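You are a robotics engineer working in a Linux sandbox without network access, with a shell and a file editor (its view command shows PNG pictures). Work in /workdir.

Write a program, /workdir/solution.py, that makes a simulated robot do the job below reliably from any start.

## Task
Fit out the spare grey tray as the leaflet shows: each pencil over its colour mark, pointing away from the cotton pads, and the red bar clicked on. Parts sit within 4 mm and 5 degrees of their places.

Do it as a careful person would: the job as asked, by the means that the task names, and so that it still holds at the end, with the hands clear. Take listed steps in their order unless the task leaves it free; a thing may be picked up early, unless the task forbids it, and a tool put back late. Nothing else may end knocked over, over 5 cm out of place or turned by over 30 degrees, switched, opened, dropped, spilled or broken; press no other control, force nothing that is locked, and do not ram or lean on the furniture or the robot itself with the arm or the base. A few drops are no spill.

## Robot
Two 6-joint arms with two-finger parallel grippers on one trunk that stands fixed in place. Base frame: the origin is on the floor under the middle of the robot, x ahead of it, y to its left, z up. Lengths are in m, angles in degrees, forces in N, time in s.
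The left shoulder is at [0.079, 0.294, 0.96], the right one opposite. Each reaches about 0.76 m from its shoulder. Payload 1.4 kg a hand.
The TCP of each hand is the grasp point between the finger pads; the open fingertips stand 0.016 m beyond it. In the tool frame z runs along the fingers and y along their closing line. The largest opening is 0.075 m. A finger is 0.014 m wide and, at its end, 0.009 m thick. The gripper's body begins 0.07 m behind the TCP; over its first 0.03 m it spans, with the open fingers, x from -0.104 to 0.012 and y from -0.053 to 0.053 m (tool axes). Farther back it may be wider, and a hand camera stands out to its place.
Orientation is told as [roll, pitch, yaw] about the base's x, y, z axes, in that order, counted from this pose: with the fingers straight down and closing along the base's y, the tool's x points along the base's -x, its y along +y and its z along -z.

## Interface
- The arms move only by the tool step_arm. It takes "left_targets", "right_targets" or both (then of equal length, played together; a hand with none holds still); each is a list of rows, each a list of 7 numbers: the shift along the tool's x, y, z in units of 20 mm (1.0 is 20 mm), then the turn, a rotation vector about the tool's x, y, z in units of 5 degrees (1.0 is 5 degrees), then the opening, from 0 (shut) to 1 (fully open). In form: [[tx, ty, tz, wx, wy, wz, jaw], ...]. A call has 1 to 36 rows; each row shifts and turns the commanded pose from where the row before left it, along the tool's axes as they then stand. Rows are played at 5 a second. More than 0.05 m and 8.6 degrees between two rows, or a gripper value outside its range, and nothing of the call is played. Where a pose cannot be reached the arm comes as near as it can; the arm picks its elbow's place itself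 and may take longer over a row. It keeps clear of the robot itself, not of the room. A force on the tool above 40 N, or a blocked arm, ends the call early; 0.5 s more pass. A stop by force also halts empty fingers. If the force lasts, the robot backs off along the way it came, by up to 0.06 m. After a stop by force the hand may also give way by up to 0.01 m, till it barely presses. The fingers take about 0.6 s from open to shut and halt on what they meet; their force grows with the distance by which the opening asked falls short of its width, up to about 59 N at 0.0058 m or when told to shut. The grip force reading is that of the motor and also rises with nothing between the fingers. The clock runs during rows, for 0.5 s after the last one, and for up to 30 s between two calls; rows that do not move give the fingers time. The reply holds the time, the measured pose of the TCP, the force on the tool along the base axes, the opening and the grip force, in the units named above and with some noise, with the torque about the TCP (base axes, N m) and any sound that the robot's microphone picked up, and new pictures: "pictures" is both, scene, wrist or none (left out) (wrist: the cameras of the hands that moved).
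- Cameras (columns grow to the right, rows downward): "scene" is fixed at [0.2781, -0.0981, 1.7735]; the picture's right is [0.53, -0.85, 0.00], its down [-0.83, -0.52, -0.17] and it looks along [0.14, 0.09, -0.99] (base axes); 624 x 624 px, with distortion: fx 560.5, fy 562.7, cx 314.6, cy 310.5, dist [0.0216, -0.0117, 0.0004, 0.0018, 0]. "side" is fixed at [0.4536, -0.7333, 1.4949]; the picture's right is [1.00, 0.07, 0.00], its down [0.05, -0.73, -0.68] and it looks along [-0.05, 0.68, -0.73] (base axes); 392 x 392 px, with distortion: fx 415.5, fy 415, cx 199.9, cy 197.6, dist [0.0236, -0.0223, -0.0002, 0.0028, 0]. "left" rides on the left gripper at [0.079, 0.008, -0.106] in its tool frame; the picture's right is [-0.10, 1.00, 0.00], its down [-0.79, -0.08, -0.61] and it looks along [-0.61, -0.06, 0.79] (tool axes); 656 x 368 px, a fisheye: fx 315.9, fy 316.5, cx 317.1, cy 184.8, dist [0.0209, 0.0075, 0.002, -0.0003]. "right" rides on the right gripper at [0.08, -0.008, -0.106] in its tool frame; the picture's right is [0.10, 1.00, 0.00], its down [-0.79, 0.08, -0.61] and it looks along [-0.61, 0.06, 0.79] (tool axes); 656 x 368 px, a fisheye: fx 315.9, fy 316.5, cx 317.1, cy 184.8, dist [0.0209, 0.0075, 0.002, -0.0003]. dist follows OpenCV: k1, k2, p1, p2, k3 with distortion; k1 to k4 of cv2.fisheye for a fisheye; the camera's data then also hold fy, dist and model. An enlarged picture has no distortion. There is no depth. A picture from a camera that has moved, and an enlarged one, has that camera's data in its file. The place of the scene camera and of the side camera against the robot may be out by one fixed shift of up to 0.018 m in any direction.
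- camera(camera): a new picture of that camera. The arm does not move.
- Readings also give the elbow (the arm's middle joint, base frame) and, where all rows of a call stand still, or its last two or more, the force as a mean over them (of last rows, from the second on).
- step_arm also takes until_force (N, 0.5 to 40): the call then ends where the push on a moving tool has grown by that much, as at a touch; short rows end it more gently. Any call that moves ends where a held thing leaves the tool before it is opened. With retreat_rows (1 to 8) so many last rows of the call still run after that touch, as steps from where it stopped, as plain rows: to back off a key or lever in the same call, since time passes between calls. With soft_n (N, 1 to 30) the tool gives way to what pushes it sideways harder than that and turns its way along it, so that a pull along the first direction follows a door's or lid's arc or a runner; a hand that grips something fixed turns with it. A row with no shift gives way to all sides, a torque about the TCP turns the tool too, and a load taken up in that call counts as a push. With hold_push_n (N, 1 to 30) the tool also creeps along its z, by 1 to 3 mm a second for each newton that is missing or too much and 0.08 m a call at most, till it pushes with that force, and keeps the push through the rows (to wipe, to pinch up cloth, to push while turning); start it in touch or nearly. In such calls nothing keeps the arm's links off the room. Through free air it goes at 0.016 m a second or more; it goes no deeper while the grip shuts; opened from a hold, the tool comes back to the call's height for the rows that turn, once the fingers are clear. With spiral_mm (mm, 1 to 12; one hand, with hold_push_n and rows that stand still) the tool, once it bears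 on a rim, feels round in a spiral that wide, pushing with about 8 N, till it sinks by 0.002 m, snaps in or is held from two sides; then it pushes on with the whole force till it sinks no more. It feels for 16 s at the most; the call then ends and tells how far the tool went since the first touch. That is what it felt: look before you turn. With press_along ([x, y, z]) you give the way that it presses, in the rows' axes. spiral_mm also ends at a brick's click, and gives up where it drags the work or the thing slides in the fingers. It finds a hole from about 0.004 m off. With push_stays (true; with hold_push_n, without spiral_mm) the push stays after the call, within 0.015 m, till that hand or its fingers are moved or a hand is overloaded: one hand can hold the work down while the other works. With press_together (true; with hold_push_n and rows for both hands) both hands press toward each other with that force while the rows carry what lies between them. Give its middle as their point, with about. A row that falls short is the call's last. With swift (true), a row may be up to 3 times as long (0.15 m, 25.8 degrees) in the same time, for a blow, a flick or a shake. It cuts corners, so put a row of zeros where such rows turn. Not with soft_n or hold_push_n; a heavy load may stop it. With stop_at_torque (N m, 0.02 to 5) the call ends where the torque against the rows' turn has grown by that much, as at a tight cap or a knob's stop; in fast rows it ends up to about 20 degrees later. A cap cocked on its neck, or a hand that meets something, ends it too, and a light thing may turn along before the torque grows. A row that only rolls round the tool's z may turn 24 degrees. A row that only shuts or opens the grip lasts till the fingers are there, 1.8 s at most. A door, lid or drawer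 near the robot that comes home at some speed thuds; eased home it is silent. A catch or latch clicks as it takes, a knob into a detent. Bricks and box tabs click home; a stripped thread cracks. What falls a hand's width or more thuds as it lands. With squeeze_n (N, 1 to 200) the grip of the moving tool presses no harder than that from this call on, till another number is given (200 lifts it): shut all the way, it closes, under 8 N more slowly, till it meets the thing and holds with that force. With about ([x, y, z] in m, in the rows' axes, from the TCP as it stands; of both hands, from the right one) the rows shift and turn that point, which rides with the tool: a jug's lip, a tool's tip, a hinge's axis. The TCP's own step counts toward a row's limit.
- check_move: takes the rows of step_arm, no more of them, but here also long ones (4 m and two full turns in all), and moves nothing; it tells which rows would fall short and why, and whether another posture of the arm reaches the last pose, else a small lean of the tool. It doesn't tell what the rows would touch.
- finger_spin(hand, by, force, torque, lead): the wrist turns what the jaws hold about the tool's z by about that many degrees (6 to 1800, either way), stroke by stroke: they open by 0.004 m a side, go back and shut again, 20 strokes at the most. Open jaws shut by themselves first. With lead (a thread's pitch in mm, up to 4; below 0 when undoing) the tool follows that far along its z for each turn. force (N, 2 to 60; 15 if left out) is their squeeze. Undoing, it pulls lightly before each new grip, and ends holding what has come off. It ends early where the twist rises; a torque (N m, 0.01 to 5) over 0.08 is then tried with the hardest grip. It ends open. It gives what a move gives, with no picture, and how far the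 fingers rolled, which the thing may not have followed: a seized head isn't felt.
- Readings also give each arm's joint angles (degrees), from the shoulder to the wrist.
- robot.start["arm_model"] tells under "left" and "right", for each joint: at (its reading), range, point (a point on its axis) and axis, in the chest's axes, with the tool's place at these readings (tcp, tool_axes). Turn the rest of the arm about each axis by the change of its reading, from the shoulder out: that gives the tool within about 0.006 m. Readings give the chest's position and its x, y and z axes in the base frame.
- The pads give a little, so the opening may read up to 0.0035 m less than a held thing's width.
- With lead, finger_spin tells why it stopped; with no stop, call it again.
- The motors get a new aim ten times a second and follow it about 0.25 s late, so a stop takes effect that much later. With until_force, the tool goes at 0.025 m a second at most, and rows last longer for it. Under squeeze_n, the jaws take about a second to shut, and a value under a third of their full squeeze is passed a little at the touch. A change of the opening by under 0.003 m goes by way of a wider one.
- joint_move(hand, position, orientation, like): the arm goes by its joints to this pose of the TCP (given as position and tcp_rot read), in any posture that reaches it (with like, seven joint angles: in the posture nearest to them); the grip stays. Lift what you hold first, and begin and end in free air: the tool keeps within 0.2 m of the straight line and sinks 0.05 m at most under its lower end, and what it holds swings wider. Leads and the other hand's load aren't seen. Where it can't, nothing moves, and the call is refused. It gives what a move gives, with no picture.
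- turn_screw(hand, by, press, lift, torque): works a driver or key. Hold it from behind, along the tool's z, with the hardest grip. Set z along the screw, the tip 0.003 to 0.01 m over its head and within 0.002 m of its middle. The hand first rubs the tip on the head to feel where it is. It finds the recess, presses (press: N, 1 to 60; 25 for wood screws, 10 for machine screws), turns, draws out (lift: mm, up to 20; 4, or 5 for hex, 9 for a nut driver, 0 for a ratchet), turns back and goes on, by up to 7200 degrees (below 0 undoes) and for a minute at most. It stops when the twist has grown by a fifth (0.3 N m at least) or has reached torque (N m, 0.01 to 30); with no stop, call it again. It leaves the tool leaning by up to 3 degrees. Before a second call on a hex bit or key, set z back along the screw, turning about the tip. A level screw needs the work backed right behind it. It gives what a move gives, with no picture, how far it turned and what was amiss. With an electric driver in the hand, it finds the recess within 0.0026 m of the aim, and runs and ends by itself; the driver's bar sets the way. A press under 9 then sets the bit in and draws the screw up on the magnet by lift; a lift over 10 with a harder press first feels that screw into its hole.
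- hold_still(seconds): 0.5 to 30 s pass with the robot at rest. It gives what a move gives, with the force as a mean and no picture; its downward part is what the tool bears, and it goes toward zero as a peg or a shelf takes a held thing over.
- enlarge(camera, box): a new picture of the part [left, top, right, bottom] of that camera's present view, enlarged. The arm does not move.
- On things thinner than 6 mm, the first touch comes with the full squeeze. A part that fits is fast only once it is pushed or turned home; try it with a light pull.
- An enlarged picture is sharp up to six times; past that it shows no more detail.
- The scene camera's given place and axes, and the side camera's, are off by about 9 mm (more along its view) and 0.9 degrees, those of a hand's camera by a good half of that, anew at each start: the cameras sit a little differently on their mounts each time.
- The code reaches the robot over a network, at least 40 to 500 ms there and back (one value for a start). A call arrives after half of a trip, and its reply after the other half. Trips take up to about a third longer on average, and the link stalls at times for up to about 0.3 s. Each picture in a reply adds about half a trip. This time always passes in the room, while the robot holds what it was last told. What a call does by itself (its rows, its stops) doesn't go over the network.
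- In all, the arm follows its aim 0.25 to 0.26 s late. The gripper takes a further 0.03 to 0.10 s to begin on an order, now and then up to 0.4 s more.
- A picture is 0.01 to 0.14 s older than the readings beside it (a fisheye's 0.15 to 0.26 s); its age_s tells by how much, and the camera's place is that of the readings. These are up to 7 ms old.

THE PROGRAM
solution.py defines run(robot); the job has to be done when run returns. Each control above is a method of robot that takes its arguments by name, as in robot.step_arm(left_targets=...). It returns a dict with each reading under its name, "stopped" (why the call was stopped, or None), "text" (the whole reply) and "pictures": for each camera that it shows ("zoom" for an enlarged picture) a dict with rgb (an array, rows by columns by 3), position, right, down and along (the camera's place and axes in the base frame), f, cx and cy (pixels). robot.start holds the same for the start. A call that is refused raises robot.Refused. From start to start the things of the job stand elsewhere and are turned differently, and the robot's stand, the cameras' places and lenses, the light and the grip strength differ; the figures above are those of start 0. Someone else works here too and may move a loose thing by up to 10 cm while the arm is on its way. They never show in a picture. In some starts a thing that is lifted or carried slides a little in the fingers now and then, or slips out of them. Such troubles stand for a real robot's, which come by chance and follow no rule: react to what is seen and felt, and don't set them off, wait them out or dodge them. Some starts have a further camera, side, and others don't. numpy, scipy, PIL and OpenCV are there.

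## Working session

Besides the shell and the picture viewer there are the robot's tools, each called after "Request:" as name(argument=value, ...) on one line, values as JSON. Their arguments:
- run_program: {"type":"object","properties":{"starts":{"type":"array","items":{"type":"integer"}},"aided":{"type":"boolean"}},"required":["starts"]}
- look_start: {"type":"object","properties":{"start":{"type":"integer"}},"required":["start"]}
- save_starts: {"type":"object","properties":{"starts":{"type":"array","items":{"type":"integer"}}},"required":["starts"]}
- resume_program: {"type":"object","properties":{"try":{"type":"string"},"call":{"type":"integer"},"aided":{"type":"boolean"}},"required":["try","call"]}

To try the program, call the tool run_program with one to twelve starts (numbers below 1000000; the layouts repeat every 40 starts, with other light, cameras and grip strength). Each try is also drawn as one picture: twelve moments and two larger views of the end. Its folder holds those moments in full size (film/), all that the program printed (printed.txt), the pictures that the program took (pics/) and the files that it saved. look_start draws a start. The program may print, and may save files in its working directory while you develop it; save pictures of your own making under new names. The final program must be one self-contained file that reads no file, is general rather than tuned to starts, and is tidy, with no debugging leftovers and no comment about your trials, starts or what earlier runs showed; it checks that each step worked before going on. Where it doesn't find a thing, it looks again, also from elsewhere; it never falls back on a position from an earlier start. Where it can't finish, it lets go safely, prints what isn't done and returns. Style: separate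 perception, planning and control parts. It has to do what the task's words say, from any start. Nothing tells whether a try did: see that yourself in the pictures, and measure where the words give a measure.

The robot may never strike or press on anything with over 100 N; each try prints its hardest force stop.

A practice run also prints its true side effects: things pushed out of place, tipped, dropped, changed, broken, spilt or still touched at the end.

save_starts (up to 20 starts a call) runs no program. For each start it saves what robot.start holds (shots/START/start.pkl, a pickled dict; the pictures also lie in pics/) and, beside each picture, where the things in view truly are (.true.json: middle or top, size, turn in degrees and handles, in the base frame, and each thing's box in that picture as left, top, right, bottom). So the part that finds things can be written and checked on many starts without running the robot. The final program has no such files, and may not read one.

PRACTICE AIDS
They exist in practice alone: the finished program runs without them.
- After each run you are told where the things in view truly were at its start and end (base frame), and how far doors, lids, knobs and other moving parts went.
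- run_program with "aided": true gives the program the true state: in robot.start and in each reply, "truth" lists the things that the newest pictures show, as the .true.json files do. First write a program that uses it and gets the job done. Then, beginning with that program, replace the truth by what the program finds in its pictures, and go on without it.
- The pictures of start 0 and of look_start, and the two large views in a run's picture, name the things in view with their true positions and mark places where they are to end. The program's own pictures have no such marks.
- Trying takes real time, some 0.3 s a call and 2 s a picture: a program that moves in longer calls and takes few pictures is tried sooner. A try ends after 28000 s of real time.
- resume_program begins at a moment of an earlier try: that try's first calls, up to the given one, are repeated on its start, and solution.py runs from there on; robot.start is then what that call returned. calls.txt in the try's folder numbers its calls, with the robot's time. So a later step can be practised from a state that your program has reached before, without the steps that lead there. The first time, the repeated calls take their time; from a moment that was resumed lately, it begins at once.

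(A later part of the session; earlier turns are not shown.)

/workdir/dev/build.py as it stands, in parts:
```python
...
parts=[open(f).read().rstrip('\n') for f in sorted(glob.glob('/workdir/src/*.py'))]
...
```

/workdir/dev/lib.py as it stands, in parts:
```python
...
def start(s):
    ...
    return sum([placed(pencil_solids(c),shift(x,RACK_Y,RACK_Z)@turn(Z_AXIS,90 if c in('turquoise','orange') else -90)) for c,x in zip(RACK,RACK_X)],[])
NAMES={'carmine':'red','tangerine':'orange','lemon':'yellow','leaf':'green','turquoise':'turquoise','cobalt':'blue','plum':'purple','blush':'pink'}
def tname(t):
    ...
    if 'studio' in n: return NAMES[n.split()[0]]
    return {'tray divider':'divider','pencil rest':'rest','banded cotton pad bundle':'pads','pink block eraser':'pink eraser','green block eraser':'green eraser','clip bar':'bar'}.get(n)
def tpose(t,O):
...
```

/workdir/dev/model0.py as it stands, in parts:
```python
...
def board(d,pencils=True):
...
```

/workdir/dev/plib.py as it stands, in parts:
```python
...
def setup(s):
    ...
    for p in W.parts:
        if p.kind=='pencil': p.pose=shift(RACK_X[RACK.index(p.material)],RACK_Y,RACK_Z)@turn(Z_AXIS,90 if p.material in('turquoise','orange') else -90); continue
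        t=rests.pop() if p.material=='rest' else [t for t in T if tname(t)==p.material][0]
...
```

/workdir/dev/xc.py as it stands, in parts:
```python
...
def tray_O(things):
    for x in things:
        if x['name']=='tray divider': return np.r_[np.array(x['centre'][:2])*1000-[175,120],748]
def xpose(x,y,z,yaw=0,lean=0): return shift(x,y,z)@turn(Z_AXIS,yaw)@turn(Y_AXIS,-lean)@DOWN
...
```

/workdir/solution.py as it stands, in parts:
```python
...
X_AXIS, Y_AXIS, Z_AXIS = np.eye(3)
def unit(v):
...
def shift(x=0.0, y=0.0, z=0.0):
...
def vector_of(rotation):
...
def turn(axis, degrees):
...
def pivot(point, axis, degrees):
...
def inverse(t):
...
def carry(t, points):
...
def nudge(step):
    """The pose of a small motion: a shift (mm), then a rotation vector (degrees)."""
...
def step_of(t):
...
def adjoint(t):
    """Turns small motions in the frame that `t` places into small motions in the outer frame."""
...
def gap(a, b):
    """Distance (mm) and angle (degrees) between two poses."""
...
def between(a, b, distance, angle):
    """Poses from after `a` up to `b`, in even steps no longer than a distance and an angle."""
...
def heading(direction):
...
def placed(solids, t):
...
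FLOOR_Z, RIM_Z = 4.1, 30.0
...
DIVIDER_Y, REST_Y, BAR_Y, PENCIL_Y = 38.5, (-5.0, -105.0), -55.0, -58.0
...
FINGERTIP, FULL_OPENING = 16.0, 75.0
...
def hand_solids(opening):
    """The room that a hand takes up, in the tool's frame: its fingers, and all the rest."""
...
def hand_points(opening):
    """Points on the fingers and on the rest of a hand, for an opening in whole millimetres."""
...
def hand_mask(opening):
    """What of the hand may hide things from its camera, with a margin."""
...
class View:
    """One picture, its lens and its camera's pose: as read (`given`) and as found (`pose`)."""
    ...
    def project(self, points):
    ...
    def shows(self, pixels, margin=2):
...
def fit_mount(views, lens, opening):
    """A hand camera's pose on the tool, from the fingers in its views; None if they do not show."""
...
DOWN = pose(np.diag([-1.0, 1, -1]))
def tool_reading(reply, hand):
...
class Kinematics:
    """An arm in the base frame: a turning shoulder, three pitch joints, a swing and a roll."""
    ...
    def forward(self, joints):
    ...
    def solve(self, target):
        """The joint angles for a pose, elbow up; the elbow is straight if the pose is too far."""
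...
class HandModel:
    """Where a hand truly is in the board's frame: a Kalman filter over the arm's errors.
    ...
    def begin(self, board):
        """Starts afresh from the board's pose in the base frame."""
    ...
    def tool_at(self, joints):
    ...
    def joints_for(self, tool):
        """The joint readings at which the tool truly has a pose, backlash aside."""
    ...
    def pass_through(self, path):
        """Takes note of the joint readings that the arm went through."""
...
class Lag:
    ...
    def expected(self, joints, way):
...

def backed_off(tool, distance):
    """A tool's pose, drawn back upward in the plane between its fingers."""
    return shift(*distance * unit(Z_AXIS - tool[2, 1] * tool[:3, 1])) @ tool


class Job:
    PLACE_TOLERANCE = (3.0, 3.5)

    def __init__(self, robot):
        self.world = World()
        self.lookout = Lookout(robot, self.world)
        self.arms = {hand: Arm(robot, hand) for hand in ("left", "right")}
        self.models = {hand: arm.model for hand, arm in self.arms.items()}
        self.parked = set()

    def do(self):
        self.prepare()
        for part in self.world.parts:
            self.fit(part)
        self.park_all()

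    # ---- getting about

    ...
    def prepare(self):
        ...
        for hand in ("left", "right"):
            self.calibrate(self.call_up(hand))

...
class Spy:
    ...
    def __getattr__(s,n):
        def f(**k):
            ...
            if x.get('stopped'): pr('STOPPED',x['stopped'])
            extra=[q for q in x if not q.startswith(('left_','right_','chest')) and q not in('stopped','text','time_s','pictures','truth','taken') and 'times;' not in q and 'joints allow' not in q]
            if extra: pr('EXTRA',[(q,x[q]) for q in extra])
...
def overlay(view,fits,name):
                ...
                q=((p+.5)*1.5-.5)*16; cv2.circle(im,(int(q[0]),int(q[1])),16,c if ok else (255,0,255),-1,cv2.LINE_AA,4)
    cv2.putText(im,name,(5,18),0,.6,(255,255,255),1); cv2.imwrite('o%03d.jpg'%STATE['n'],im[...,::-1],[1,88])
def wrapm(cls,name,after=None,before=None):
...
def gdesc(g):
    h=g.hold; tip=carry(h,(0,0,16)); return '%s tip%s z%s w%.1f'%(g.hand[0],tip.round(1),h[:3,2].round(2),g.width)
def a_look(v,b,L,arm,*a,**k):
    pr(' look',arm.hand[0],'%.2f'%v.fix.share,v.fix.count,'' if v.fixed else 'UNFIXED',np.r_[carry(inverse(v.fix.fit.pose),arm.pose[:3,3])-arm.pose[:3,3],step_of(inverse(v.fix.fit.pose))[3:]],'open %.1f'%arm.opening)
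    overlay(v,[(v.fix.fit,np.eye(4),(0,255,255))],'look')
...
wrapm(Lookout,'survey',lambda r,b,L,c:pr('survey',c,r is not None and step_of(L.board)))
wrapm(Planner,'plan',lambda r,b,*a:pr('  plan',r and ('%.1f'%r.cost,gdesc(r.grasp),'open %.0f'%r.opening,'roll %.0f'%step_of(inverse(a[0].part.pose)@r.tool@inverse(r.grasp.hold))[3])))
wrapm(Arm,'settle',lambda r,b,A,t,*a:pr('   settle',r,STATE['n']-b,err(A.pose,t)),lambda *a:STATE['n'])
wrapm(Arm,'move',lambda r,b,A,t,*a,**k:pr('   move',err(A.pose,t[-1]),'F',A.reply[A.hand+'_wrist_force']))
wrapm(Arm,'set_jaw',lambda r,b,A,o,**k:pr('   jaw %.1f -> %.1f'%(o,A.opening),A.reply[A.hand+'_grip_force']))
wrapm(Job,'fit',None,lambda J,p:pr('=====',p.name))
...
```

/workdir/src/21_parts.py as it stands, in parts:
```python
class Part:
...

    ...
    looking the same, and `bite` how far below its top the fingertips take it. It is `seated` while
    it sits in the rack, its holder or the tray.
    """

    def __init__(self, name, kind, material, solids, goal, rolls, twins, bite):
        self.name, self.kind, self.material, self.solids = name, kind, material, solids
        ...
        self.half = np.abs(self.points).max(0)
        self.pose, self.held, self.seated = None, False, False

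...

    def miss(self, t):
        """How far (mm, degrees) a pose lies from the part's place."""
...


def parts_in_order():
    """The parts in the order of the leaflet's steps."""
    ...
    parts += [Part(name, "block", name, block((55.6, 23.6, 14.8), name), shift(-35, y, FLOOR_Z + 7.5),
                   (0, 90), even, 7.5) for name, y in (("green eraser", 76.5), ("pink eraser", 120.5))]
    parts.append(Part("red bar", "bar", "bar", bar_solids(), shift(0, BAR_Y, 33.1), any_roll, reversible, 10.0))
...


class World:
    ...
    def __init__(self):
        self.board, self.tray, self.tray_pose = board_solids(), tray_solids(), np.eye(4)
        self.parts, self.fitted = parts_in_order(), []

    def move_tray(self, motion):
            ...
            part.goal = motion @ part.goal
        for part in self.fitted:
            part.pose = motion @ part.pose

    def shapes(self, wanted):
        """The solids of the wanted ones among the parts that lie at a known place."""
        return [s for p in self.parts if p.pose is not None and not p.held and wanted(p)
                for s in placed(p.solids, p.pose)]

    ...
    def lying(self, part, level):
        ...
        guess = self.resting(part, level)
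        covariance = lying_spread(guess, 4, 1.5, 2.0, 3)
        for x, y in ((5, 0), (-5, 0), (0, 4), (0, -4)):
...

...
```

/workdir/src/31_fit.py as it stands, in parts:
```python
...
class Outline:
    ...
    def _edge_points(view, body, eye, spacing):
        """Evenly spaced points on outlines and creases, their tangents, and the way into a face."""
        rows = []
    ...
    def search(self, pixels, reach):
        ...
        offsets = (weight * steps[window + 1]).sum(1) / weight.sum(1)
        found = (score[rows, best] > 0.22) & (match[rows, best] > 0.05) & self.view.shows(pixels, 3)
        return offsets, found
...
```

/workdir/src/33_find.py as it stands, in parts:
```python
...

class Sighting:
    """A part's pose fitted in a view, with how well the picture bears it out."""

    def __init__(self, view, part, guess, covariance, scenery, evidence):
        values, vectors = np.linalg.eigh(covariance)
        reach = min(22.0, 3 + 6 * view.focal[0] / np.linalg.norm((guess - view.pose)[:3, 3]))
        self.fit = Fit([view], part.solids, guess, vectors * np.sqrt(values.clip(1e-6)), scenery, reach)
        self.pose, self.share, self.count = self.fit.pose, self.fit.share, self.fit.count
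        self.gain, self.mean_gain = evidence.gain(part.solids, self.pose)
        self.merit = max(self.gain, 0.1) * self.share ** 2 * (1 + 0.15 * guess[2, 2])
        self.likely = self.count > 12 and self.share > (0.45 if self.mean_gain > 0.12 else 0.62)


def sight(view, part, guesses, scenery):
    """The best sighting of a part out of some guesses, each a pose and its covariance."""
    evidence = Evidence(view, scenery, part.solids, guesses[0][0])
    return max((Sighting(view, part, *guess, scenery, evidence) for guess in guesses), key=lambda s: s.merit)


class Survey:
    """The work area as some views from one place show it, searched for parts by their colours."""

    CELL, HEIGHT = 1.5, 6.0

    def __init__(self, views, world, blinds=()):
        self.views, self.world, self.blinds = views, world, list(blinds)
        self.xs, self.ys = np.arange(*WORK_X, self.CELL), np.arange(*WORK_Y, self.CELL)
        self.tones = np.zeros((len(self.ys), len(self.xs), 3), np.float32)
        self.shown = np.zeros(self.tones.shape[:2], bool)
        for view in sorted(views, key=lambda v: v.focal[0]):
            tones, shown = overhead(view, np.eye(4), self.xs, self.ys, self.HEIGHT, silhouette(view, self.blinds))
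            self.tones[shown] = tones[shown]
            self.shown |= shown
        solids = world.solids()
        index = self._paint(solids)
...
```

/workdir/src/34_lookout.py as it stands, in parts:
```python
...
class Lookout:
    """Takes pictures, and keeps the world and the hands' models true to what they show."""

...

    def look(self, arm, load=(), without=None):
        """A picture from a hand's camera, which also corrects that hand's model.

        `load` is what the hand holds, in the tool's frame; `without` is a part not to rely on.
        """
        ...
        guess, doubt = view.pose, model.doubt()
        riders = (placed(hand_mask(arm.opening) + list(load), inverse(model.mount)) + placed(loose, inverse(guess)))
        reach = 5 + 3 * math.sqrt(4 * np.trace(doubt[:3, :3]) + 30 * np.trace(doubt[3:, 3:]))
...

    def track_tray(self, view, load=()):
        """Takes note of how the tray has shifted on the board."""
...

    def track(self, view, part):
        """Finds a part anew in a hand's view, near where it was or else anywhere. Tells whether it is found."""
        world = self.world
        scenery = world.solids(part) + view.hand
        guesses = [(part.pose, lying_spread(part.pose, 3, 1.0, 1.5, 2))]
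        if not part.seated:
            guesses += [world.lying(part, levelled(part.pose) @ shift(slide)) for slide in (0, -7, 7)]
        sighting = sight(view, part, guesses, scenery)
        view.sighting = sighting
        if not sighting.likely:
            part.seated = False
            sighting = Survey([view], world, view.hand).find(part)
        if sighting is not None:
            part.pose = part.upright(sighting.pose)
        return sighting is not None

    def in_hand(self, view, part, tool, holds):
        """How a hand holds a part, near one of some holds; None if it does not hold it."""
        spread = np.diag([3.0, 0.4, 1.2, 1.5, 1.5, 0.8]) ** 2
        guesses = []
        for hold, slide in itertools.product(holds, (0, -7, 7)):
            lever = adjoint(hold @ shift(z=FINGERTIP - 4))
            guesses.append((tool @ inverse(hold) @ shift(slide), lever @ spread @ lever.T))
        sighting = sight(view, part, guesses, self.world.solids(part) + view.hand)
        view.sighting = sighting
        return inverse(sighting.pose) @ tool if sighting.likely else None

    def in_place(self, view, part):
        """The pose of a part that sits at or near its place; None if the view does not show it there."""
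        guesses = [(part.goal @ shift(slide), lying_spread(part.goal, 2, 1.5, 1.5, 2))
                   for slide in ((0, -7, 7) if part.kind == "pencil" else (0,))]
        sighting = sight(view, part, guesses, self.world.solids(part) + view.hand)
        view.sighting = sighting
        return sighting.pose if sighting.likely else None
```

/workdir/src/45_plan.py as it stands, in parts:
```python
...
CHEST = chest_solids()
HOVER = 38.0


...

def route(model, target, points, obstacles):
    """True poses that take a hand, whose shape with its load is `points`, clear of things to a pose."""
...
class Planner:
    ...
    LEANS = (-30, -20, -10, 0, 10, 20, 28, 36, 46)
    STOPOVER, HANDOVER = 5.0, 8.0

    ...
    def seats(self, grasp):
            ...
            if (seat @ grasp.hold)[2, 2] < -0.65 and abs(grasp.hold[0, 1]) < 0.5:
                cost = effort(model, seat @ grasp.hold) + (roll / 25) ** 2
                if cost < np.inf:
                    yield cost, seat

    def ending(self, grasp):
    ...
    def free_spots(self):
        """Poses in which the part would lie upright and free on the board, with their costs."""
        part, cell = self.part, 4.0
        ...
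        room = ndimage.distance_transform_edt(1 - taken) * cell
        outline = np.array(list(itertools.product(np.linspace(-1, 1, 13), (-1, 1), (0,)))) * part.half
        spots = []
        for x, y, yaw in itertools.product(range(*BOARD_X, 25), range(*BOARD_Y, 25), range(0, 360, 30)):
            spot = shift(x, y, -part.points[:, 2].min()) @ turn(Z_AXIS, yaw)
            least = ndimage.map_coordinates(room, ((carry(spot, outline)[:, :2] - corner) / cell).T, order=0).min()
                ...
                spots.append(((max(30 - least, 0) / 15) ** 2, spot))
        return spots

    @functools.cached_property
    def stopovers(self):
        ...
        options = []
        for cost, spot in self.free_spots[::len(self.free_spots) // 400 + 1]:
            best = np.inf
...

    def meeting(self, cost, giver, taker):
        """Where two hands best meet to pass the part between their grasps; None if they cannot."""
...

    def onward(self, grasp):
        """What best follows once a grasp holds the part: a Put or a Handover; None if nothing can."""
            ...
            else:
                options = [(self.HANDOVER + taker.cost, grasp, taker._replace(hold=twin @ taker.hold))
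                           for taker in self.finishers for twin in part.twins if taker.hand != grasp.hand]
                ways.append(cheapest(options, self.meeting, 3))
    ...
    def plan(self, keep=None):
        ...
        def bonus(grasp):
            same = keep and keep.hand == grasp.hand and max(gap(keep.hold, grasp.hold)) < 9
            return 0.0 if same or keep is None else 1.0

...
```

```bash
cd /workdir && cat > src/50_arm.py <<'EOF'
# ======================================================================
# Control: the arms
# ======================================================================


class Setback(Exception):
    """A step has not worked and has to be begun anew."""


class Arm:
    """Moves a hand through true poses in the board's frame, leading each joint by its friction.

    `part` is what the hand holds, and `grasp` how it holds it. A move that is cut short is a Setback.
    """

    LEAST_STEP = 0.12

    def __init__(self, robot, hand):
        self.robot, self.hand = robot, hand
        self.kinematics = Kinematics(robot.start, hand)
        self.command = tool_reading(robot.start, hand)
        lens = inverse(self.command) @ View(robot.start["pictures"][hand]).given
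        self.model = HandModel(self.kinematics, lens, self.kinematics.solve(self.command))
        self.lag = Lag(self.kinematics)
        self.jaw, self.part, self.grasp, self.heard = FULL_OPENING, None, None, ""
        self._note(robot.start)

    @property
    def pose(self):
        return self.model.tool()

    @property
    def part_pose(self):
        return self.pose @ inverse(self.grasp.hold)

    @property
    def load(self):
        """The solids of what the hand holds, in the tool's frame."""
        return placed(self.part.solids, inverse(self.grasp.hold)) if self.part else []

    def points(self):
        """Points on the hand and its load, in the tool's frame."""
        load = [carry(inverse(self.grasp.hold), self.part.points)] if self.part else []
        return np.vstack([*hand_points(math.ceil(max(self.opening, self.jaw))), *load])

    def _note(self, reply, path=()):
        self.reply = reply
        self.opening = reply[self.hand + "_opening"] * 1000
        self.heard += "".join(str(value) for key, value in reply.items() if "sound" in key)
        self.model.pass_through([*path, self.kinematics.solve(tool_reading(reply, self.hand))])

    def anchor(self):
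        """Makes the commanded pose the one that the arm stands at."""
        self.command = tool_reading(self.reply, self.hand)
        angles = Rotation.from_matrix((self.command @ DOWN)[:3, :3]).as_euler("xyz", degrees=True)
        self._note(self.robot.joint_move(hand=self.hand, position=(self.command[:3, 3] / 1000).tolist(),
                                         orientation=angles.tolist()))

    def _row(self, command):
        step, self.command = step_of(inverse(self.command) @ command), command
        return np.r_[step[:3] / 20, step[3:] / 5, self.jaw / FULL_OPENING].tolist()

    def _play(self, rows, path=(), **options):
        """Plays rows that lead along a path of joint readings."""
        for first in range(0, len(rows), 36):
            reply = self.robot.step_arm(**{self.hand + "_targets": rows[first:first + 36]}, **options)
            if reply["stopped"] or any("out of reach" in key for key in reply):
                self._note(reply)
                self.anchor()
                raise Setback(f"the {self.hand} arm was stopped: {reply['stopped'] or 'out of reach'}")
            self._note(reply, path[first:first + 36][:-1])

    def follow(self, path, learn=True):
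        """Takes the joint readings along a path, and learns from what is left how far to lead them."""
        joints, way, run, commands = self.model.joints, np.zeros(6), np.zeros(6), [self.command]
        for wanted in path:
            moving = np.abs(wanted - joints) > self.LEAST_STEP
            step = np.where(moving, wanted - joints, 0)
            run = np.where(step * way < 0, 0, run) + np.abs(step)
            joints, way = joints + step, np.where(moving, np.sign(step), way)
            aim = joints + self.lag.expected(joints, way)
            commands += between(commands[-1], self.kinematics.forward(aim), 48, 8.4)
        self._play([self._row(command) for command in commands[1:]], path)
        if learn:
            self.lag.learn(joints, way * (run > 0.5), aim - self.model.joints, np.linalg.norm(run))

    def swing(self, joints):
        """Turns all joints evenly to some readings."""
        count = int(np.abs(joints - self.model.joints).max() / 5) + 1
        self.follow(np.linspace(self.model.joints, joints, count + 1)[1:])

    def move(self, targets, pace=10.0, learn=True):
        """Goes in straight lines through true poses, `pace` mm a row."""
        poses = [self.pose]
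        for target in targets:
            poses += between(poses[-1], target, pace, min(7.0, pace / 3))
        joints, play, path = self.model.joints, self.model.play, []
        for t in poses[1:]:
            link = self.model.joints_for(t)
            play = np.clip(play - (link - joints - play), -self.model.BACKLASH, self.model.BACKLASH)
            joints = link - play
            path.append(joints)
        self.follow(path, learn)

    def creep(self, *targets):
        """A slow move that may touch things. Tells how far (mm) the hand has stayed above its aim."""
        self.move(targets, 3.5, learn=False)
        return (self.pose - targets[-1])[2, 3]

    def settle(self, target, tolerance):
        """Repeats the last bit of a move that has ended too far off."""
        for _ in range(2):
            if gap(self.pose, target)[0] > tolerance:
                self.creep(target)

    def press(self, force):
        """Pushes straight down with a force (N) for a moment."""
        self._play([self._row(self.command)] * 10, hold_push_n=force, press_along=(-self.pose[2, :3]).tolist())
        self.anchor()

    def _ease(self):
        """Rows after which the joints rest within their friction, pressing on nothing."""
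        joints = self.model.joints
        eased = self.kinematics.forward(joints + self.lag.expected(joints, np.zeros(6)))
        return [self._row(command) for command in between(self.command, eased, 48, 8.4)]

    def set_jaw(self, opening, **options):
        rows = self._ease()
        self.jaw = float(np.clip(opening, 0, FULL_OPENING))
        self._play(rows + [self._row(self.command)], **options)

    def picture(self):
        """A picture from the hand at rest, with the camera's pose as the readings give it."""
        self._play(self._ease(), pictures="wrist")
        view = View(self.reply["pictures"][self.hand])
        view.pose = self.model.camera()
        return view


class Crew:
    """Both arms: the one at work is routed over all obstacles, the other waits at the side."""

    GATE, PARK = (340, 280, 1000, 0), (60, 560, 1010, 90)

    def __init__(self, robot, world):
        self.world, self.parked = world, set()
        self.arms = {hand: Arm(robot, hand) for hand in ("left", "right")}
        self.models = {hand: arm.model for hand, arm in self.arms.items()}

    @staticmethod
    def _joints(arm, station):
        x, y, z, yaw = station
        side = 1 if arm.hand == "left" else -1
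        return arm.kinematics.solve(shift(x, side * y, z) @ turn(Z_AXIS, side * yaw) @ DOWN)

    def at_work(self):
        return [arm for arm in self.arms.values() if arm not in self.parked]

    def beside(self, arm):
        """The solids of the other hand and its load, if it is at work too."""
        return [solid for other in self.at_work() if other is not arm
                for solid in placed(sum(hand_solids(other.opening), []) + other.load, other.pose)]

    def swing_aside(self, arm):
        """Parks an arm that stands high over the table."""
        arm.swing(self._joints(arm, self.PARK))
        self.parked.add(arm)

    def park(self, arm):
        if arm not in self.parked:
            self.travel(arm, arm.model.tool_at(self._joints(arm, self.GATE)))
            self.swing_aside(arm)

    def call_up(self, hand=None):
        """Gives the work area to one arm, or clears it."""
        for arm in self.at_work():
            if arm.hand != hand:
                self.park(arm)
        return self.arms.get(hand)

    def travel(self, arm, target):
        if arm in self.parked:
            self.parked.remove(arm)
            arm.swing(self._joints(arm, self.GATE))
        way = route(arm.model, target, arm.points(), self.world.obstacles() + self.beside(arm))
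        arm.follow([arm.model.joints_for(t) for t in way])
EOF
cat > src/60_job.py <<'EOF'
# ======================================================================
# Control: the job
# ======================================================================


class GiveUp(Exception):
    """The job cannot be finished."""


class Scout:
    """Moves the cameras to where they show what has to be known."""

    SWEEP = ((170, -220), (200, 0), (170, 220), (0, 220), (0, 0), (0, -240))

    def __init__(self, lookout, crew, world):
        self.lookout, self.crew, self.world = lookout, crew, world

    def look(self, arm, without=None):
        return self.lookout.look(arm, self.crew.beside(arm), without)

    def look_from(self, arm, spot, swings, distance, without=None):
        """A look at a spot, turned by one of `swings` from the arm's own line of reach."""
        reach = heading(np.asarray(spot) - carry(arm.model.base, arm.kinematics.points[0]))
        target = vantage(arm.model, spot, [reach + swing for swing in swings], distance)
        if target is None:
            return None
        self.crew.travel(arm, target)
        return self.look(arm, without)

    def first_survey(self):
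        for arm in self.crew.at_work():
            arm.anchor()
            self.crew.swing_aside(arm)
        surveys = (self.lookout.survey(camera) for camera in self.lookout.cameras)
        survey = next((survey for survey in surveys if survey), None)
        if survey is None:
            raise Setback("the board does not show")
        self.lookout.locate(survey, self.world.parts)
        for model in self.crew.models.values():
            model.begin(self.lookout.board)

    def calibrate(self, hand):
        """Finds the camera's seat on a hand, and the arm's errors, from a few looks at the tray."""
        arm = self.crew.call_up(hand)
        model = arm.model
        views = [self.look_from(arm, (10, 0, 0), [0], 170)]
        for y, swing, distance in ((-60, -50, 110), (60, 50, 100), (0, 0, 80)):
            if model.mount is model.lens:
                mount = fit_mount(views, model.lens, arm.opening)
                model.mount = model.mount if mount is None else mount
            views.append(self.look_from(arm, (10, y, 0), [swing], distance))
        mount = fit_mount(views, model.lens, arm.opening)
        if mount is None or sum(view.fixed for view in views) < 2:
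            raise Setback("its pictures do not match the board and the fingers")
        model.mount = mount

    def look_round(self, arm, part):
        """Looks from other sides for a part that does not show where it was. Tells whether it is found."""
        for swings, distance in (((-45, 45), 110), ((0,), 170)):
            view = self.look_from(arm, part.pose[:3, 3], swings, distance, part)
            if view and self.lookout.track(view, part):
                return True
        return False

    def search(self, part):
        """Looks for a part with the fixed cameras, and then with the hands' cameras all over the board."""
        self.crew.call_up()
        for camera in self.lookout.cameras:
            survey = self.lookout.survey(camera)
            if survey:
                self.lookout.locate(survey, [part])
            if part.pose is not None:
                return
        for x, y in self.SWEEP:
            in_base = carry(self.lookout.board, (x, y, 0))
            view = self.look_from(self.crew.call_up("left" if in_base[1] > 0 else "right"), (x, y, 0), [0], 150)
            if view and self.lookout.track(view, part):
                return
        raise Setback("it is nowhere to be seen")

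    def inspect(self, arm, part, view):
        """Tells whether a part sits in its place. Where a view leaves doubt, it looks from the side."""
        found = self.lookout.in_place(view, part)
        if not part.sits(found, 0.6):
            across = heading(part.goal[:3, 0]) - heading(part.goal[:3, 3] - arm.model.stand[:3, 3])
            view = self.look_from(arm, part.goal[:3, 3], [across - 90, across + 90], 90, part)
            found = self.lookout.in_place(view, part) if view else found
        part.pose = None if found is None else part.upright(found)
        part.seated = part.fitted = part.sits(found)
        return part.fitted

    def review(self):
        """Looks over all that has been fitted."""
        arm = (self.crew.at_work() or [self.crew.arms["right"]])[0]
        for y in (REST_Y[0] - 45, DIVIDER_Y + 45):
            view = self.look_from(arm, (0, y, RIM_Z), [0], 110)
            self.lookout.track_tray(view)
            for part in self.world.parts:
                if part.fitted and abs(part.goal[1, 3] - y) < 65:
                    self.inspect(arm, part, view)


class Fitter:
    """Picks parts up and brings them to their places."""

    def __init__(self, scout):
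        self.scout, self.lookout, self.crew, self.world = scout, scout.lookout, scout.crew, scout.world

    def planner(self, part):
        return Planner(self.world, self.crew.models, part)

    def fit(self, part):
        while not part.fitted:
            if part.pose is None:
                self.scout.search(part)
            self.deliver(self.pick_up(part))

    def pick_up(self, part):
        """Takes a part where it lies, and tells which arm holds it."""
        pick, looked_round = self.planner(part).plan(), False
        for _ in range(5):
            if pick is None:
                part.pose = None
                raise Setback("no hand can take it where it lies")
            arm = self.crew.call_up(pick.grasp.hand)
            self.crew.travel(arm, outlook(arm.model, pick.tool))
            if not self.lookout.track(self.scout.look(arm, part), part) and not looked_round:
                looked_round = self.scout.look_round(arm, part)
                if not looked_round:
                    part.pose = None
                    raise Setback("it is not where it was")
            pick = self.planner(part).plan(pick.grasp)
            if pick and pick.grasp.hand == arm.hand and max(gap(arm.pose, outlook(arm.model, pick.tool))) < 18:
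                arm.set_jaw(pick.opening)
                arm.move([backed_off(pick.tool, 16)])
                self.grip(arm, part, part.pose, pick.grasp, pick.tool)
                part.pose, part.seated = None, False
                arm.creep(shift(z=8) @ arm.pose)
                arm.move([shift(z=HOVER - 8) @ arm.pose])
                return arm
        raise Setback("it does not keep still")

    @staticmethod
    def grip(arm, part, part_pose, grasp, tool):
        """Moves open fingers round a part and shuts them on it."""
        arm.creep(tool)
        arm.settle(tool, 1.8)
        if gap(arm.pose, tool)[0] > 4:
            raise Setback("the fingers have met something")
        arm.set_jaw(0, squeeze_n=12 if part.material == "pads" else 25)
        if not max(grasp.width - 6, 0.8) < arm.opening < grasp.width + 4:
            raise Setback("the fingers have not shut on it")
        offset = step_of(inverse(part_pose @ grasp.hold) @ arm.pose)
        arm.part, arm.grasp = part, grasp._replace(hold=grasp.hold @ nudge(offset * [1, 0, 1, 0, 1, 0]))

    def check_hold(self, arm):
        """Takes note of how the hand's camera now shows the part in the hand."""
        view = self.scout.look(arm)
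        hold = self.lookout.in_hand(view, arm) if arm.opening > 0.8 else None
        if hold is None:
            raise Setback("it does not show in the hand")
        arm.grasp = arm.grasp._replace(hold=hold)
        self.lookout.track_tray(view, placed(arm.load, arm.pose))

    def deliver(self, arm):
        """Brings a held part to its place, or to a free spot from which it can be taken better."""
        part = arm.part
        way = self.planner(part).onward(arm.grasp)
        for _ in range(5):
            if way is None:
                raise Setback("it cannot be brought to its place as it is held")
            if isinstance(way, Handover):
                arm = self.hand_over(arm, way)
            else:
                self.crew.travel(arm, shift(z=HOVER) @ way.place @ arm.grasp.hold)
                self.check_hold(arm)
            way = self.planner(part).onward(arm.grasp, way)
            if isinstance(way, Put) and max(gap(arm.part_pose, shift(z=HOVER) @ way.place)) < 14:
                break
        else:
            raise Setback("it does not keep still in the hand")
        if way.final and part.kind == "wall":
            self.slot_in(arm, way.place)
        elif way.final and part.kind == "bar":
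            self.click_on(arm, way.place)
        else:
            self.lower(arm, way.place)
        self.let_go(arm, way.opening)
        if way.final and not self.scout.inspect(arm, part, self.scout.look(arm, part)):
            raise Setback("it does not sit in its place")

    def hand_over(self, giver, meeting):
        """Passes a part to the other hand, and tells which arm that is."""
        part, grasp = giver.part, meeting.grasp
        taker = self.crew.arms[grasp.hand]
        self.crew.travel(giver, meeting.place @ giver.grasp.hold)
        self.check_hold(giver)
        taker.set_jaw(grasp.width + 24)
        where = giver.part_pose
        for back in (65, 35):
            target = where @ grasp.hold @ shift(z=-back)
            self.crew.travel(taker, target) if taker in self.crew.parked else taker.move([target])
            where = self.lookout.offered(self.scout.look(taker), giver, where)
            if where is None:
                raise Setback("the other hand does not see it")
        taker.move([where @ grasp.hold @ shift(z=-16)])
        self.grip(taker, part, where, grasp, where @ grasp.hold)
        giver.set_jaw(giver.grasp.width + 12)
        giver.part = None
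        giver.move([giver.pose @ shift(z=-55)], 6)
        giver.set_jaw(FULL_OPENING)
        self.crew.park(giver)
        return taker

    @staticmethod
    def lower(arm, place):
        tool = place @ arm.grasp.hold
        arm.move([shift(z=12) @ tool])
        arm.settle(shift(z=12) @ tool, 2.0)
        if arm.creep(tool) > 1.5:
            arm.creep(tool)

    def slot_in(self, arm, place):
        """Dips one end of a wall into the tray, slides that end home, and lets the other follow."""
        part = arm.part
        twin = inverse(part.goal) @ place
        depth, insets = (21.0, (1.8, 4.0, 0.0, 2.5)) if part.material == "divider" else (24.5, (6.0, 8.0, 4.0))

        def at(inset, height, tilt):
            return dipped(part, part.goal @ twin, arm.grasp.hold, inset, height, tilt)

        for inset in insets:
            arm.move([at(inset, RIM_Z + 6, DIP)], 8)
            self.check_hold(arm)
            arm.settle(at(inset, RIM_Z + 6, DIP), 1.5)
            if (arm.creep(at(inset, depth, DIP)) < 4.5
                    and arm.creep(at(-3, depth, DIP), at(-3, depth - 1, 0), at(-1, 15, 0)) < 4.5
                    and arm.creep(at(0, FLOOR_Z - 1.5, 0)) < 5.5):
                self.check_hold(arm)
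                if part.sits(arm.part_pose, 1.2):
                    return
            self.lift(arm, RIM_Z + 8)
            self.check_hold(arm)
        raise Setback("it does not go down its slots")

    def click_on(self, arm, place):
        self.lower(arm, shift(z=2) @ place)
        arm.heard = ""
        for force in (18, 28):
            arm.press(force)
            if "click" in arm.heard:
                return

    @staticmethod
    def lift(arm, height):
        """Raises a hand until it and its load are above a height."""
        rise = height - carry(arm.pose, arm.points())[:, 2].min()
        if rise > 0:
            arm.move([shift(z=rise) @ arm.pose], 5, learn=False)

    @staticmethod
    def let_go(arm, opening):
        part, where = arm.part, arm.part_pose
        arm.set_jaw(opening)
        part.pose, arm.part = part.upright(where), None
        arm.creep(backed_off(arm.pose, 12))
        arm.move([shift(z=HOVER) @ arm.pose])
        arm.set_jaw(FULL_OPENING)

    def free_hands(self):
        """After a setback: lays down what a hand still holds, and leaves the hands open and clear."""
        for arm in sorted(self.crew.at_work(), key=lambda arm: arm.part is not None):
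            if arm.part and arm.opening < max(arm.grasp.width - 6, 0.8):
                arm.part = None
            if arm.part:
                self.crew.call_up(arm.hand)
                self.lift(arm, RIM_Z + 15)
                put = self.planner(arm.part).aside(arm.grasp)
                self.crew.travel(arm, shift(z=HOVER) @ put.place @ arm.grasp.hold)
                self.lower(arm, put.place)
                self.let_go(arm, put.opening)
            elif arm.jaw < FULL_OPENING:
                arm.set_jaw(max(arm.jaw, arm.opening + 5))
                arm.creep(backed_off(arm.pose, 12))
                self.lift(arm, RIM_Z + 15)
                arm.set_jaw(FULL_OPENING)


class Job:
    """The leaflet's steps in their order, each checked and begun anew where it has not worked."""

    def __init__(self, robot):
        self.troubles = (Setback, robot.Refused)
        self.world = World()
        self.crew = Crew(robot, self.world)
        self.scout = Scout(Lookout(robot, self.world), self.crew, self.world)
        self.fitter = Fitter(self.scout)

    def persist(self, name, step, attempts):
        for attempt in range(attempts):
            try:
                if attempt:
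                    self.fitter.free_hands()
                return step()
            except self.troubles as trouble:
                print(f"{name}: {trouble}")
        raise GiveUp(name)

    def do(self):
        self.persist("first survey", self.scout.first_survey, 3)
        for hand in self.crew.arms:
            self.persist(f"{hand} camera", functools.partial(self.scout.calibrate, hand), 3)
        self.complete(self.world.parts[:-1])
        self.complete(self.world.parts)

    def complete(self, parts):
        """Fits those of some parts that are not in their places, until a review finds them all there."""
        for _ in range(3):
            for part in parts:
                if not part.fitted:
                    self.persist(part.name, functools.partial(self.fitter.fit, part), 6)
            self.persist("review", self.scout.review, 3)
            if all(part.fitted for part in parts):
                return
        raise GiveUp("parts do not stay in their places")

    def withdraw(self):
        self.fitter.free_hands()
        self.crew.call_up()


def run(robot):
    job = Job(robot)
    try:
        job.do()
    except GiveUp as step:
        print(f"Given up at: {step}")
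    try:
        job.persist("withdrawing", job.withdraw, 3)
    except GiveUp:
        print("Not done: the hands are not clear")
    missing = [part.name for part in job.world.parts if not part.fitted]
    print("Not done: " + ", ".join(missing) if missing else "The tray is fitted out.")
EOF
python - <<'EOF'
p='/workdir/src/21_parts.py'; s=open(p).read()
s=s.replace("""    it sits in the rack, its holder or the tray.
""","""    it sits in the rack, its holder or the tray. It has no `pose` while it is held or lost.
""")
s=s.replace("self.pose, self.held, self.seated = None, False, False","self.pose, self.seated, self.fitted = None, False, False")
old=s[s.index("    def miss(self"):s.index("def parts_in_order")]
new='''    def sits(self, t, leniency=1.0):
        """Tells whether a pose is near enough to the part's place."""
        return t is not None and any(np.all(gap(self.goal, self.upright(t) @ twin) < leniency * self.TOLERANCE)
                                     for twin in self.twins)


'''
s=s.replace(old,new).replace('''    def __init__(self, name, kind,''','''    TOLERANCE = np.array([3.3, 4.0])

    def __init__(self, name, kind,''')
s=s.replace("self.parts, self.fitted = parts_in_order(), []","self.parts = parts_in_order()")
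s=s.replace("""        for part in self.fitted:
            part.pose = motion @ part.pose""","""            if part.fitted:
                part.pose = motion @ part.pose""")
s=s.replace("if p.pose is not None and not p.held and wanted(p)\n                for s","if p.pose is not None and wanted(p) for s")
s=s.replace("lying_spread(guess, 4, 1.5, 2.0, 3)","lying_spread(guess, 4, 0.9, 1.3, 3)")
open(p,'w').write(s)

p='/workdir/src/33_find.py'; s=open(p).read()
old=s[s.index("class Sighting"):s.index("class Survey")]
new='''class Sighting:
    """A part's pose fitted in a view, with how well the picture bears it out.

    With `ranging` off, the picture is not trusted for the part's distance from the camera.
    """

    def __init__(self, view, part, guess, covariance, scenery, evidence, ranging):
        values, vectors = np.linalg.eigh(covariance)
        spread = vectors * np.sqrt(values.clip(1e-6))
        eye = carry(inverse(guess), view.pose[:3, 3])
        away = np.zeros(6)
        if not ranging:
            seen = Outline(view, part.solids, guess, scenery).points
            away[:3] = 4 * unit(unit(seen - eye).sum(0))
        reach = min(22.0, 3 + 6 * view.focal[0] / np.linalg.norm(eye))
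        fit = Fit([view], part.solids, guess, np.column_stack([spread, away]), scenery, reach)
        self.pose, self.share, self.count = guess @ nudge(spread @ fit.state[:6]), fit.share, fit.count
        self.gain, self.mean_gain = evidence.gain(part.solids, fit.pose)
        self.merit = max(self.gain, 0.1) * self.share ** 2 * (1 + 0.15 * guess[2, 2])
        self.likely = self.count > 12 and self.share > (0.45 if self.mean_gain > 0.12 else 0.62)
        self.fit = fit


def sight(view, part, guesses, scenery, loyalty=1.0, ranging=True):
    """The best sighting of a part out of some guesses, each a pose and its covariance.

    Another has to be `loyalty` times as good as the first guess's to be taken instead.
    """
    evidence = Evidence(view, scenery, part.solids, guesses[0][0])
    first, *others = (Sighting(view, part, *guess, scenery, evidence, ranging) for guess in guesses)
    return max([first] + [s for s in others if s.merit > loyalty * first.merit], key=lambda s: s.merit)


'''
s=s.replace(old,new)
open(p,'w').write(s)

p='/workdir/src/34_lookout.py'; s=open(p).read()
s=s.replace("def look(self, arm, load=(), without=None):","def look(self, arm, others, without):")
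s=s.replace("`load` is what the hand holds, in the tool's frame; `without` is a part not to rely on.","`others` are further solids that may hide things; `without` is a part not to rely on.")
s=s.replace("""riders = (placed(hand_mask(arm.opening) + list(load), inverse(model.mount)) + placed(loose, inverse(guess)))""",
"""riders = placed(hand_mask(arm.opening) + arm.load, inverse(model.mount)) + placed(loose + others, inverse(guess))""")
old=s[s.index("    def track(self"):]
new='''    def track(self, view, part):
        """Finds a part anew in a hand's view, near where it was or else anywhere. Tells whether it is found."""
        world, sighting = self.world, None
        if part.pose is not None:
            guesses = [(part.pose, lying_spread(part.pose, 3, *((0.4, 0.4) if part.seated else (0.9, 1.3)), 2))]
            if not part.seated:
                guesses += [world.lying(part, levelled(part.pose) @ shift(slide)) for slide in (0, -7, 7)]
            sighting = sight(view, part, guesses, world.solids(part) + view.hand, 1.15)
        if sighting is None or not sighting.likely:
            sighting = Survey([view], world, view.hand).find(part)
            part.seated = part.seated and sighting is None
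        if sighting is not None:
            part.pose = part.upright(sighting.pose)
        return sighting is not None

    def in_hand(self, view, arm):
        """The tool's pose on the part that a hand holds; None if its view does not show the part."""
        pads = shift(z=FINGERTIP - 4)
        spread = np.diag([1.5, 0.4, 1.2, 1.0, 1.2, 0.8]) ** 2
        scenery = self.world.solids() + view.hand

        def guess(slide, drop, swing):
            hold = shift(slide) @ arm.grasp.hold @ pads @ shift(z=-drop) @ turn(Y_AXIS, swing)
            return arm.pose @ pads @ inverse(hold), adjoint(hold) @ spread @ adjoint(hold).T

        sighting = sight(view, arm.part, [guess(slide, 0, 0) for slide in (0, -6, 6)], scenery, 1.3, False)
        if not sighting.likely or sighting.share < 0.7:
            slips = itertools.product((0, -12, 12), (0, 3), (0, -8, 8, -18, 18, -32, 32))
            sighting = sight(view, arm.part, [guess(*slip) for slip in slips], scenery, 1.3, False)
        return inverse(sighting.pose) @ arm.pose if sighting.likely else None

    def offered(self, view, giver, where):
        """The pose of a part that the other hand holds near `where`; None if the view does not show it."""
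        fingers = placed(hand_mask(giver.opening), where @ giver.grasp.hold)
        spread = np.diag([3.0, 3.0, 3.0, 1.5, 1.5, 1.5]) ** 2
        guesses = [(where @ shift(0, y, z), spread) for y, z in ((0, 0), (6, 0), (-6, 0), (0, 6), (0, -6))]
        sighting = sight(view, giver.part, guesses, self.world.solids() + view.hand + fingers, 1.1)
        return sighting.pose if sighting.likely else None

    def in_place(self, view, part):
        """The pose of a part that sits at or near its place; None if the view does not show it there."""
        guesses = [(part.goal @ shift(slide), lying_spread(part.goal, 2, 0.6, 1.0, 2)) for slide in (0, -6, 6)]
        sighting = sight(view, part, guesses, self.world.solids(part) + view.hand, 1.15)
        return sighting.pose if sighting.likely else None
'''
s=s.replace(old,new)
open(p,'w').write(s)

p='/workdir/src/45_plan.py'; s=open(p).read()
s=s.replace("HOVER = 38.0\n","HOVER, DIP = 38.0, 7.0\n")
s=s.replace("def route(model,",'''def backed_off(tool, distance):
    """A tool's pose, drawn back upward in the plane between its fingers."""
    return shift(*distance * unit(Z_AXIS - tool[2, 1] * tool[:3, 1])) @ tool


def outlook(model, tool):
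    """The pose from which a hand has its last look at what it is to grip at a pose."""
    drawn_back = backed_off(tool, 22) @ shift(z=-24)
    return drawn_back if effort(model, drawn_back, 0.0) < np.inf else backed_off(tool, HOVER)


def dipped(part, place, hold, inset, height, tilt):
    """The tool's pose that tilts a wall over its place, with the nearer end's corner lowest.

    That corner is `inset` from where it is to end, and at `height`.
    """
    end = 1.0 if carry(hold, (0, 0, FINGERTIP))[0] > 0 else -1.0
    corner = (end * part.half[0], 0, -part.half[2])
    return place @ shift(-end * inset, 0, height - FLOOR_Z) @ pivot(corner, Y_AXIS, end * tilt) @ hold


def route(model,''')
s=s.replace("""                cost = effort(model, seat @ grasp.hold) + (roll / 25) ** 2
""","""                cost = effort(model, seat @ grasp.hold) + (roll / 25) ** 2
                if part.kind == "wall" and cost < np.inf:
                    cost = max(cost, effort(model, dipped(part, seat, grasp.hold, 3, RIM_Z, DIP), 0.0))
""")
s=s.replace("return 0.0 if same or keep is None else 1.0","return 0.0 if same or keep is None else 2.0")
# free spots for any lie
s=s.replace('''        """Poses in which the part would lie upright and free on the board, with their costs."""''','''        """Level poses on the board, with their costs, at which there is room for the part."""''')
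s=s.replace("np.linspace(-1, 1, 13), (-1, 1), (0,)))) * part.half","np.linspace(-1, 1, 13), (-1, 1), (0,)))) * part.half")
s=s.replace("spot = shift(x, y, -part.points[:, 2].min()) @ turn(Z_AXIS, yaw)","spot = shift(x, y) @ turn(Z_AXIS, yaw)")
s=s.replace("""        return spots

""","""        return spots[::len(spots) // 400 + 1]

    def laid_out(self, face):
        \"\"\"The part's poses on the free spots when the z of `face` points up, with their costs.\"\"\"
        lie = shift(z=-carry(inverse(face), self.part.points)[:, 2].min()) @ inverse(face)
        return [(cost, spot @ lie) for cost, spot in self.free_spots]

""")
s=s.replace("for cost, spot in self.free_spots[::len(self.free_spots) // 400 + 1]:","for cost, spot in self.laid_out(np.eye(4)):")
s=s.replace("    def meeting(self,",'''    def aside(self, grasp):
        """Where a grasp lays the part down when it cannot go on: on a free spot, else right below."""
        face = min((turn(X_AXIS, a) for a in (0, 90, 180, 270)), key=lambda f: f[:3, 2] @ grasp.hold[:3, 2])
        here = self.models[grasp.hand].tool() @ inverse(grasp.hold)
        options = [(cost + gap(here, spot)[0] / 200, spot) for cost, spot in self.laid_out(face)]
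        return self.set_down(grasp, options) or Put(0.0, self.world.resting(self.part, levelled(here)), grasp.width + 8, False)

    def meeting(self,''')
old=s[s.index("    def onward(self"):s.index("            else:\n                options = [(self.HANDOVER")]
new='''    def onward(self, grasp, keep=None):
        """What best follows once a grasp holds the part: a Put or a Handover; None if nothing can.

        The free spot of `keep`, to which the hand is already on its way, is kept if it will do.
        """
        part = self.part
        if isinstance(keep, Put) and not keep.final:
            return self.set_down(grasp, [(0.0, keep.place)]) or self.onward(grasp)
        ways = [self.ending(grasp)]
        if ways[0] is None or (ways[0].cost > self.STOPOVER and keep is None):
            if abs(grasp.hold[1, 2]) < 0.7 and any((twin @ grasp.hold)[2, 2] < -0.65 for twin in part.twins):
                ways.append(self.set_down(grasp, self.stopovers))
'''
s=s.replace(old,new)
open(p,'w').write(s)

p='/workdir/src/31_fit.py'; s=open(p).read()
s=s.replace("found = (score[rows, best] > 0.22) & (match[rows, best] > 0.05) & self.view.shows(pixels, 3)",
"found = (score[rows, best] > np.minimum(0.22, 0.08 / size[:, 0])) & (match[rows, best] > 0.05)\n        found &= self.view.shows(pixels, 3)")
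open(p,'w').write(s)
EOF
cat > dev/dbg.py <<'EOF'
import pickle,time,traceback
np.set_printoptions(precision=1,suppress=True,linewidth=170)
T0=time.time(); REC=[]; SIGHTS=[]; STATE={'n':0,'t':0,'truth':None,'origin':None,'sight':None,'tag':''}
def pr(*a): print('[%d %.0f]'%(STATE['n'],STATE['t']),*a,file=open('out.txt','a'))
def f1(v): return '('+' '.join('%.1f'%x for x in v)+')'
class Spy:
    def __init__(s,r):
        s.r=r; s.start=r.start; s.Refused=r.Refused; REC.append(('start',{},s.strip(r.start)))
        for t in s.things(r.start):
            if t['name']=='tray divider': STATE['origin']=np.array(t['centre'])*1000-[175,120,13]
    @staticmethod
    def things(x):
        t=x.get('truth') or []
        return t.get('things',[]) if isinstance(t,dict) else t
    @staticmethod
    def strip(x):
        x=dict(x); x['pictures']={k:{a:b for a,b in v.items() if a!='rgb'} for k,v in x.get('pictures',{}).items()}; return x
    def __getattr__(s,n):
        def f(**k):
            x=getattr(s.r,n)(**k); STATE['n']+=1; STATE['t']=x.get('time_s',STATE['t']); REC.append((n,k,s.strip(x)))
            if x.get('pictures'): STATE['truth']=s.things(x)
            if x.get('stopped'): pr('STOPPED',x['stopped'])
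            extra=[q for q in x if not q.startswith(('left_','right_','chest')) and q not in('stopped','text','time_s','pictures','truth','taken') and 'times;' not in q and 'joints allow' not in q]
            if extra: pr('EXTRA',[(q,x[q]) for q in extra])
            if 'hold_push_n' in k: pr('TEXT',x['text'].replace('\n',' | ')[:900])
            return x
        return f
NAMES={'red':'carmine','orange':'tangerine','yellow':'lemon','green':'leaf','turquoise':'turquoise','blue':'cobalt','purple':'plum','pink':'blush','divider':'divider','rest':'rest','pads':'cotton','green eraser':'green block','pink eraser':'pink block','bar':'clip bar'}
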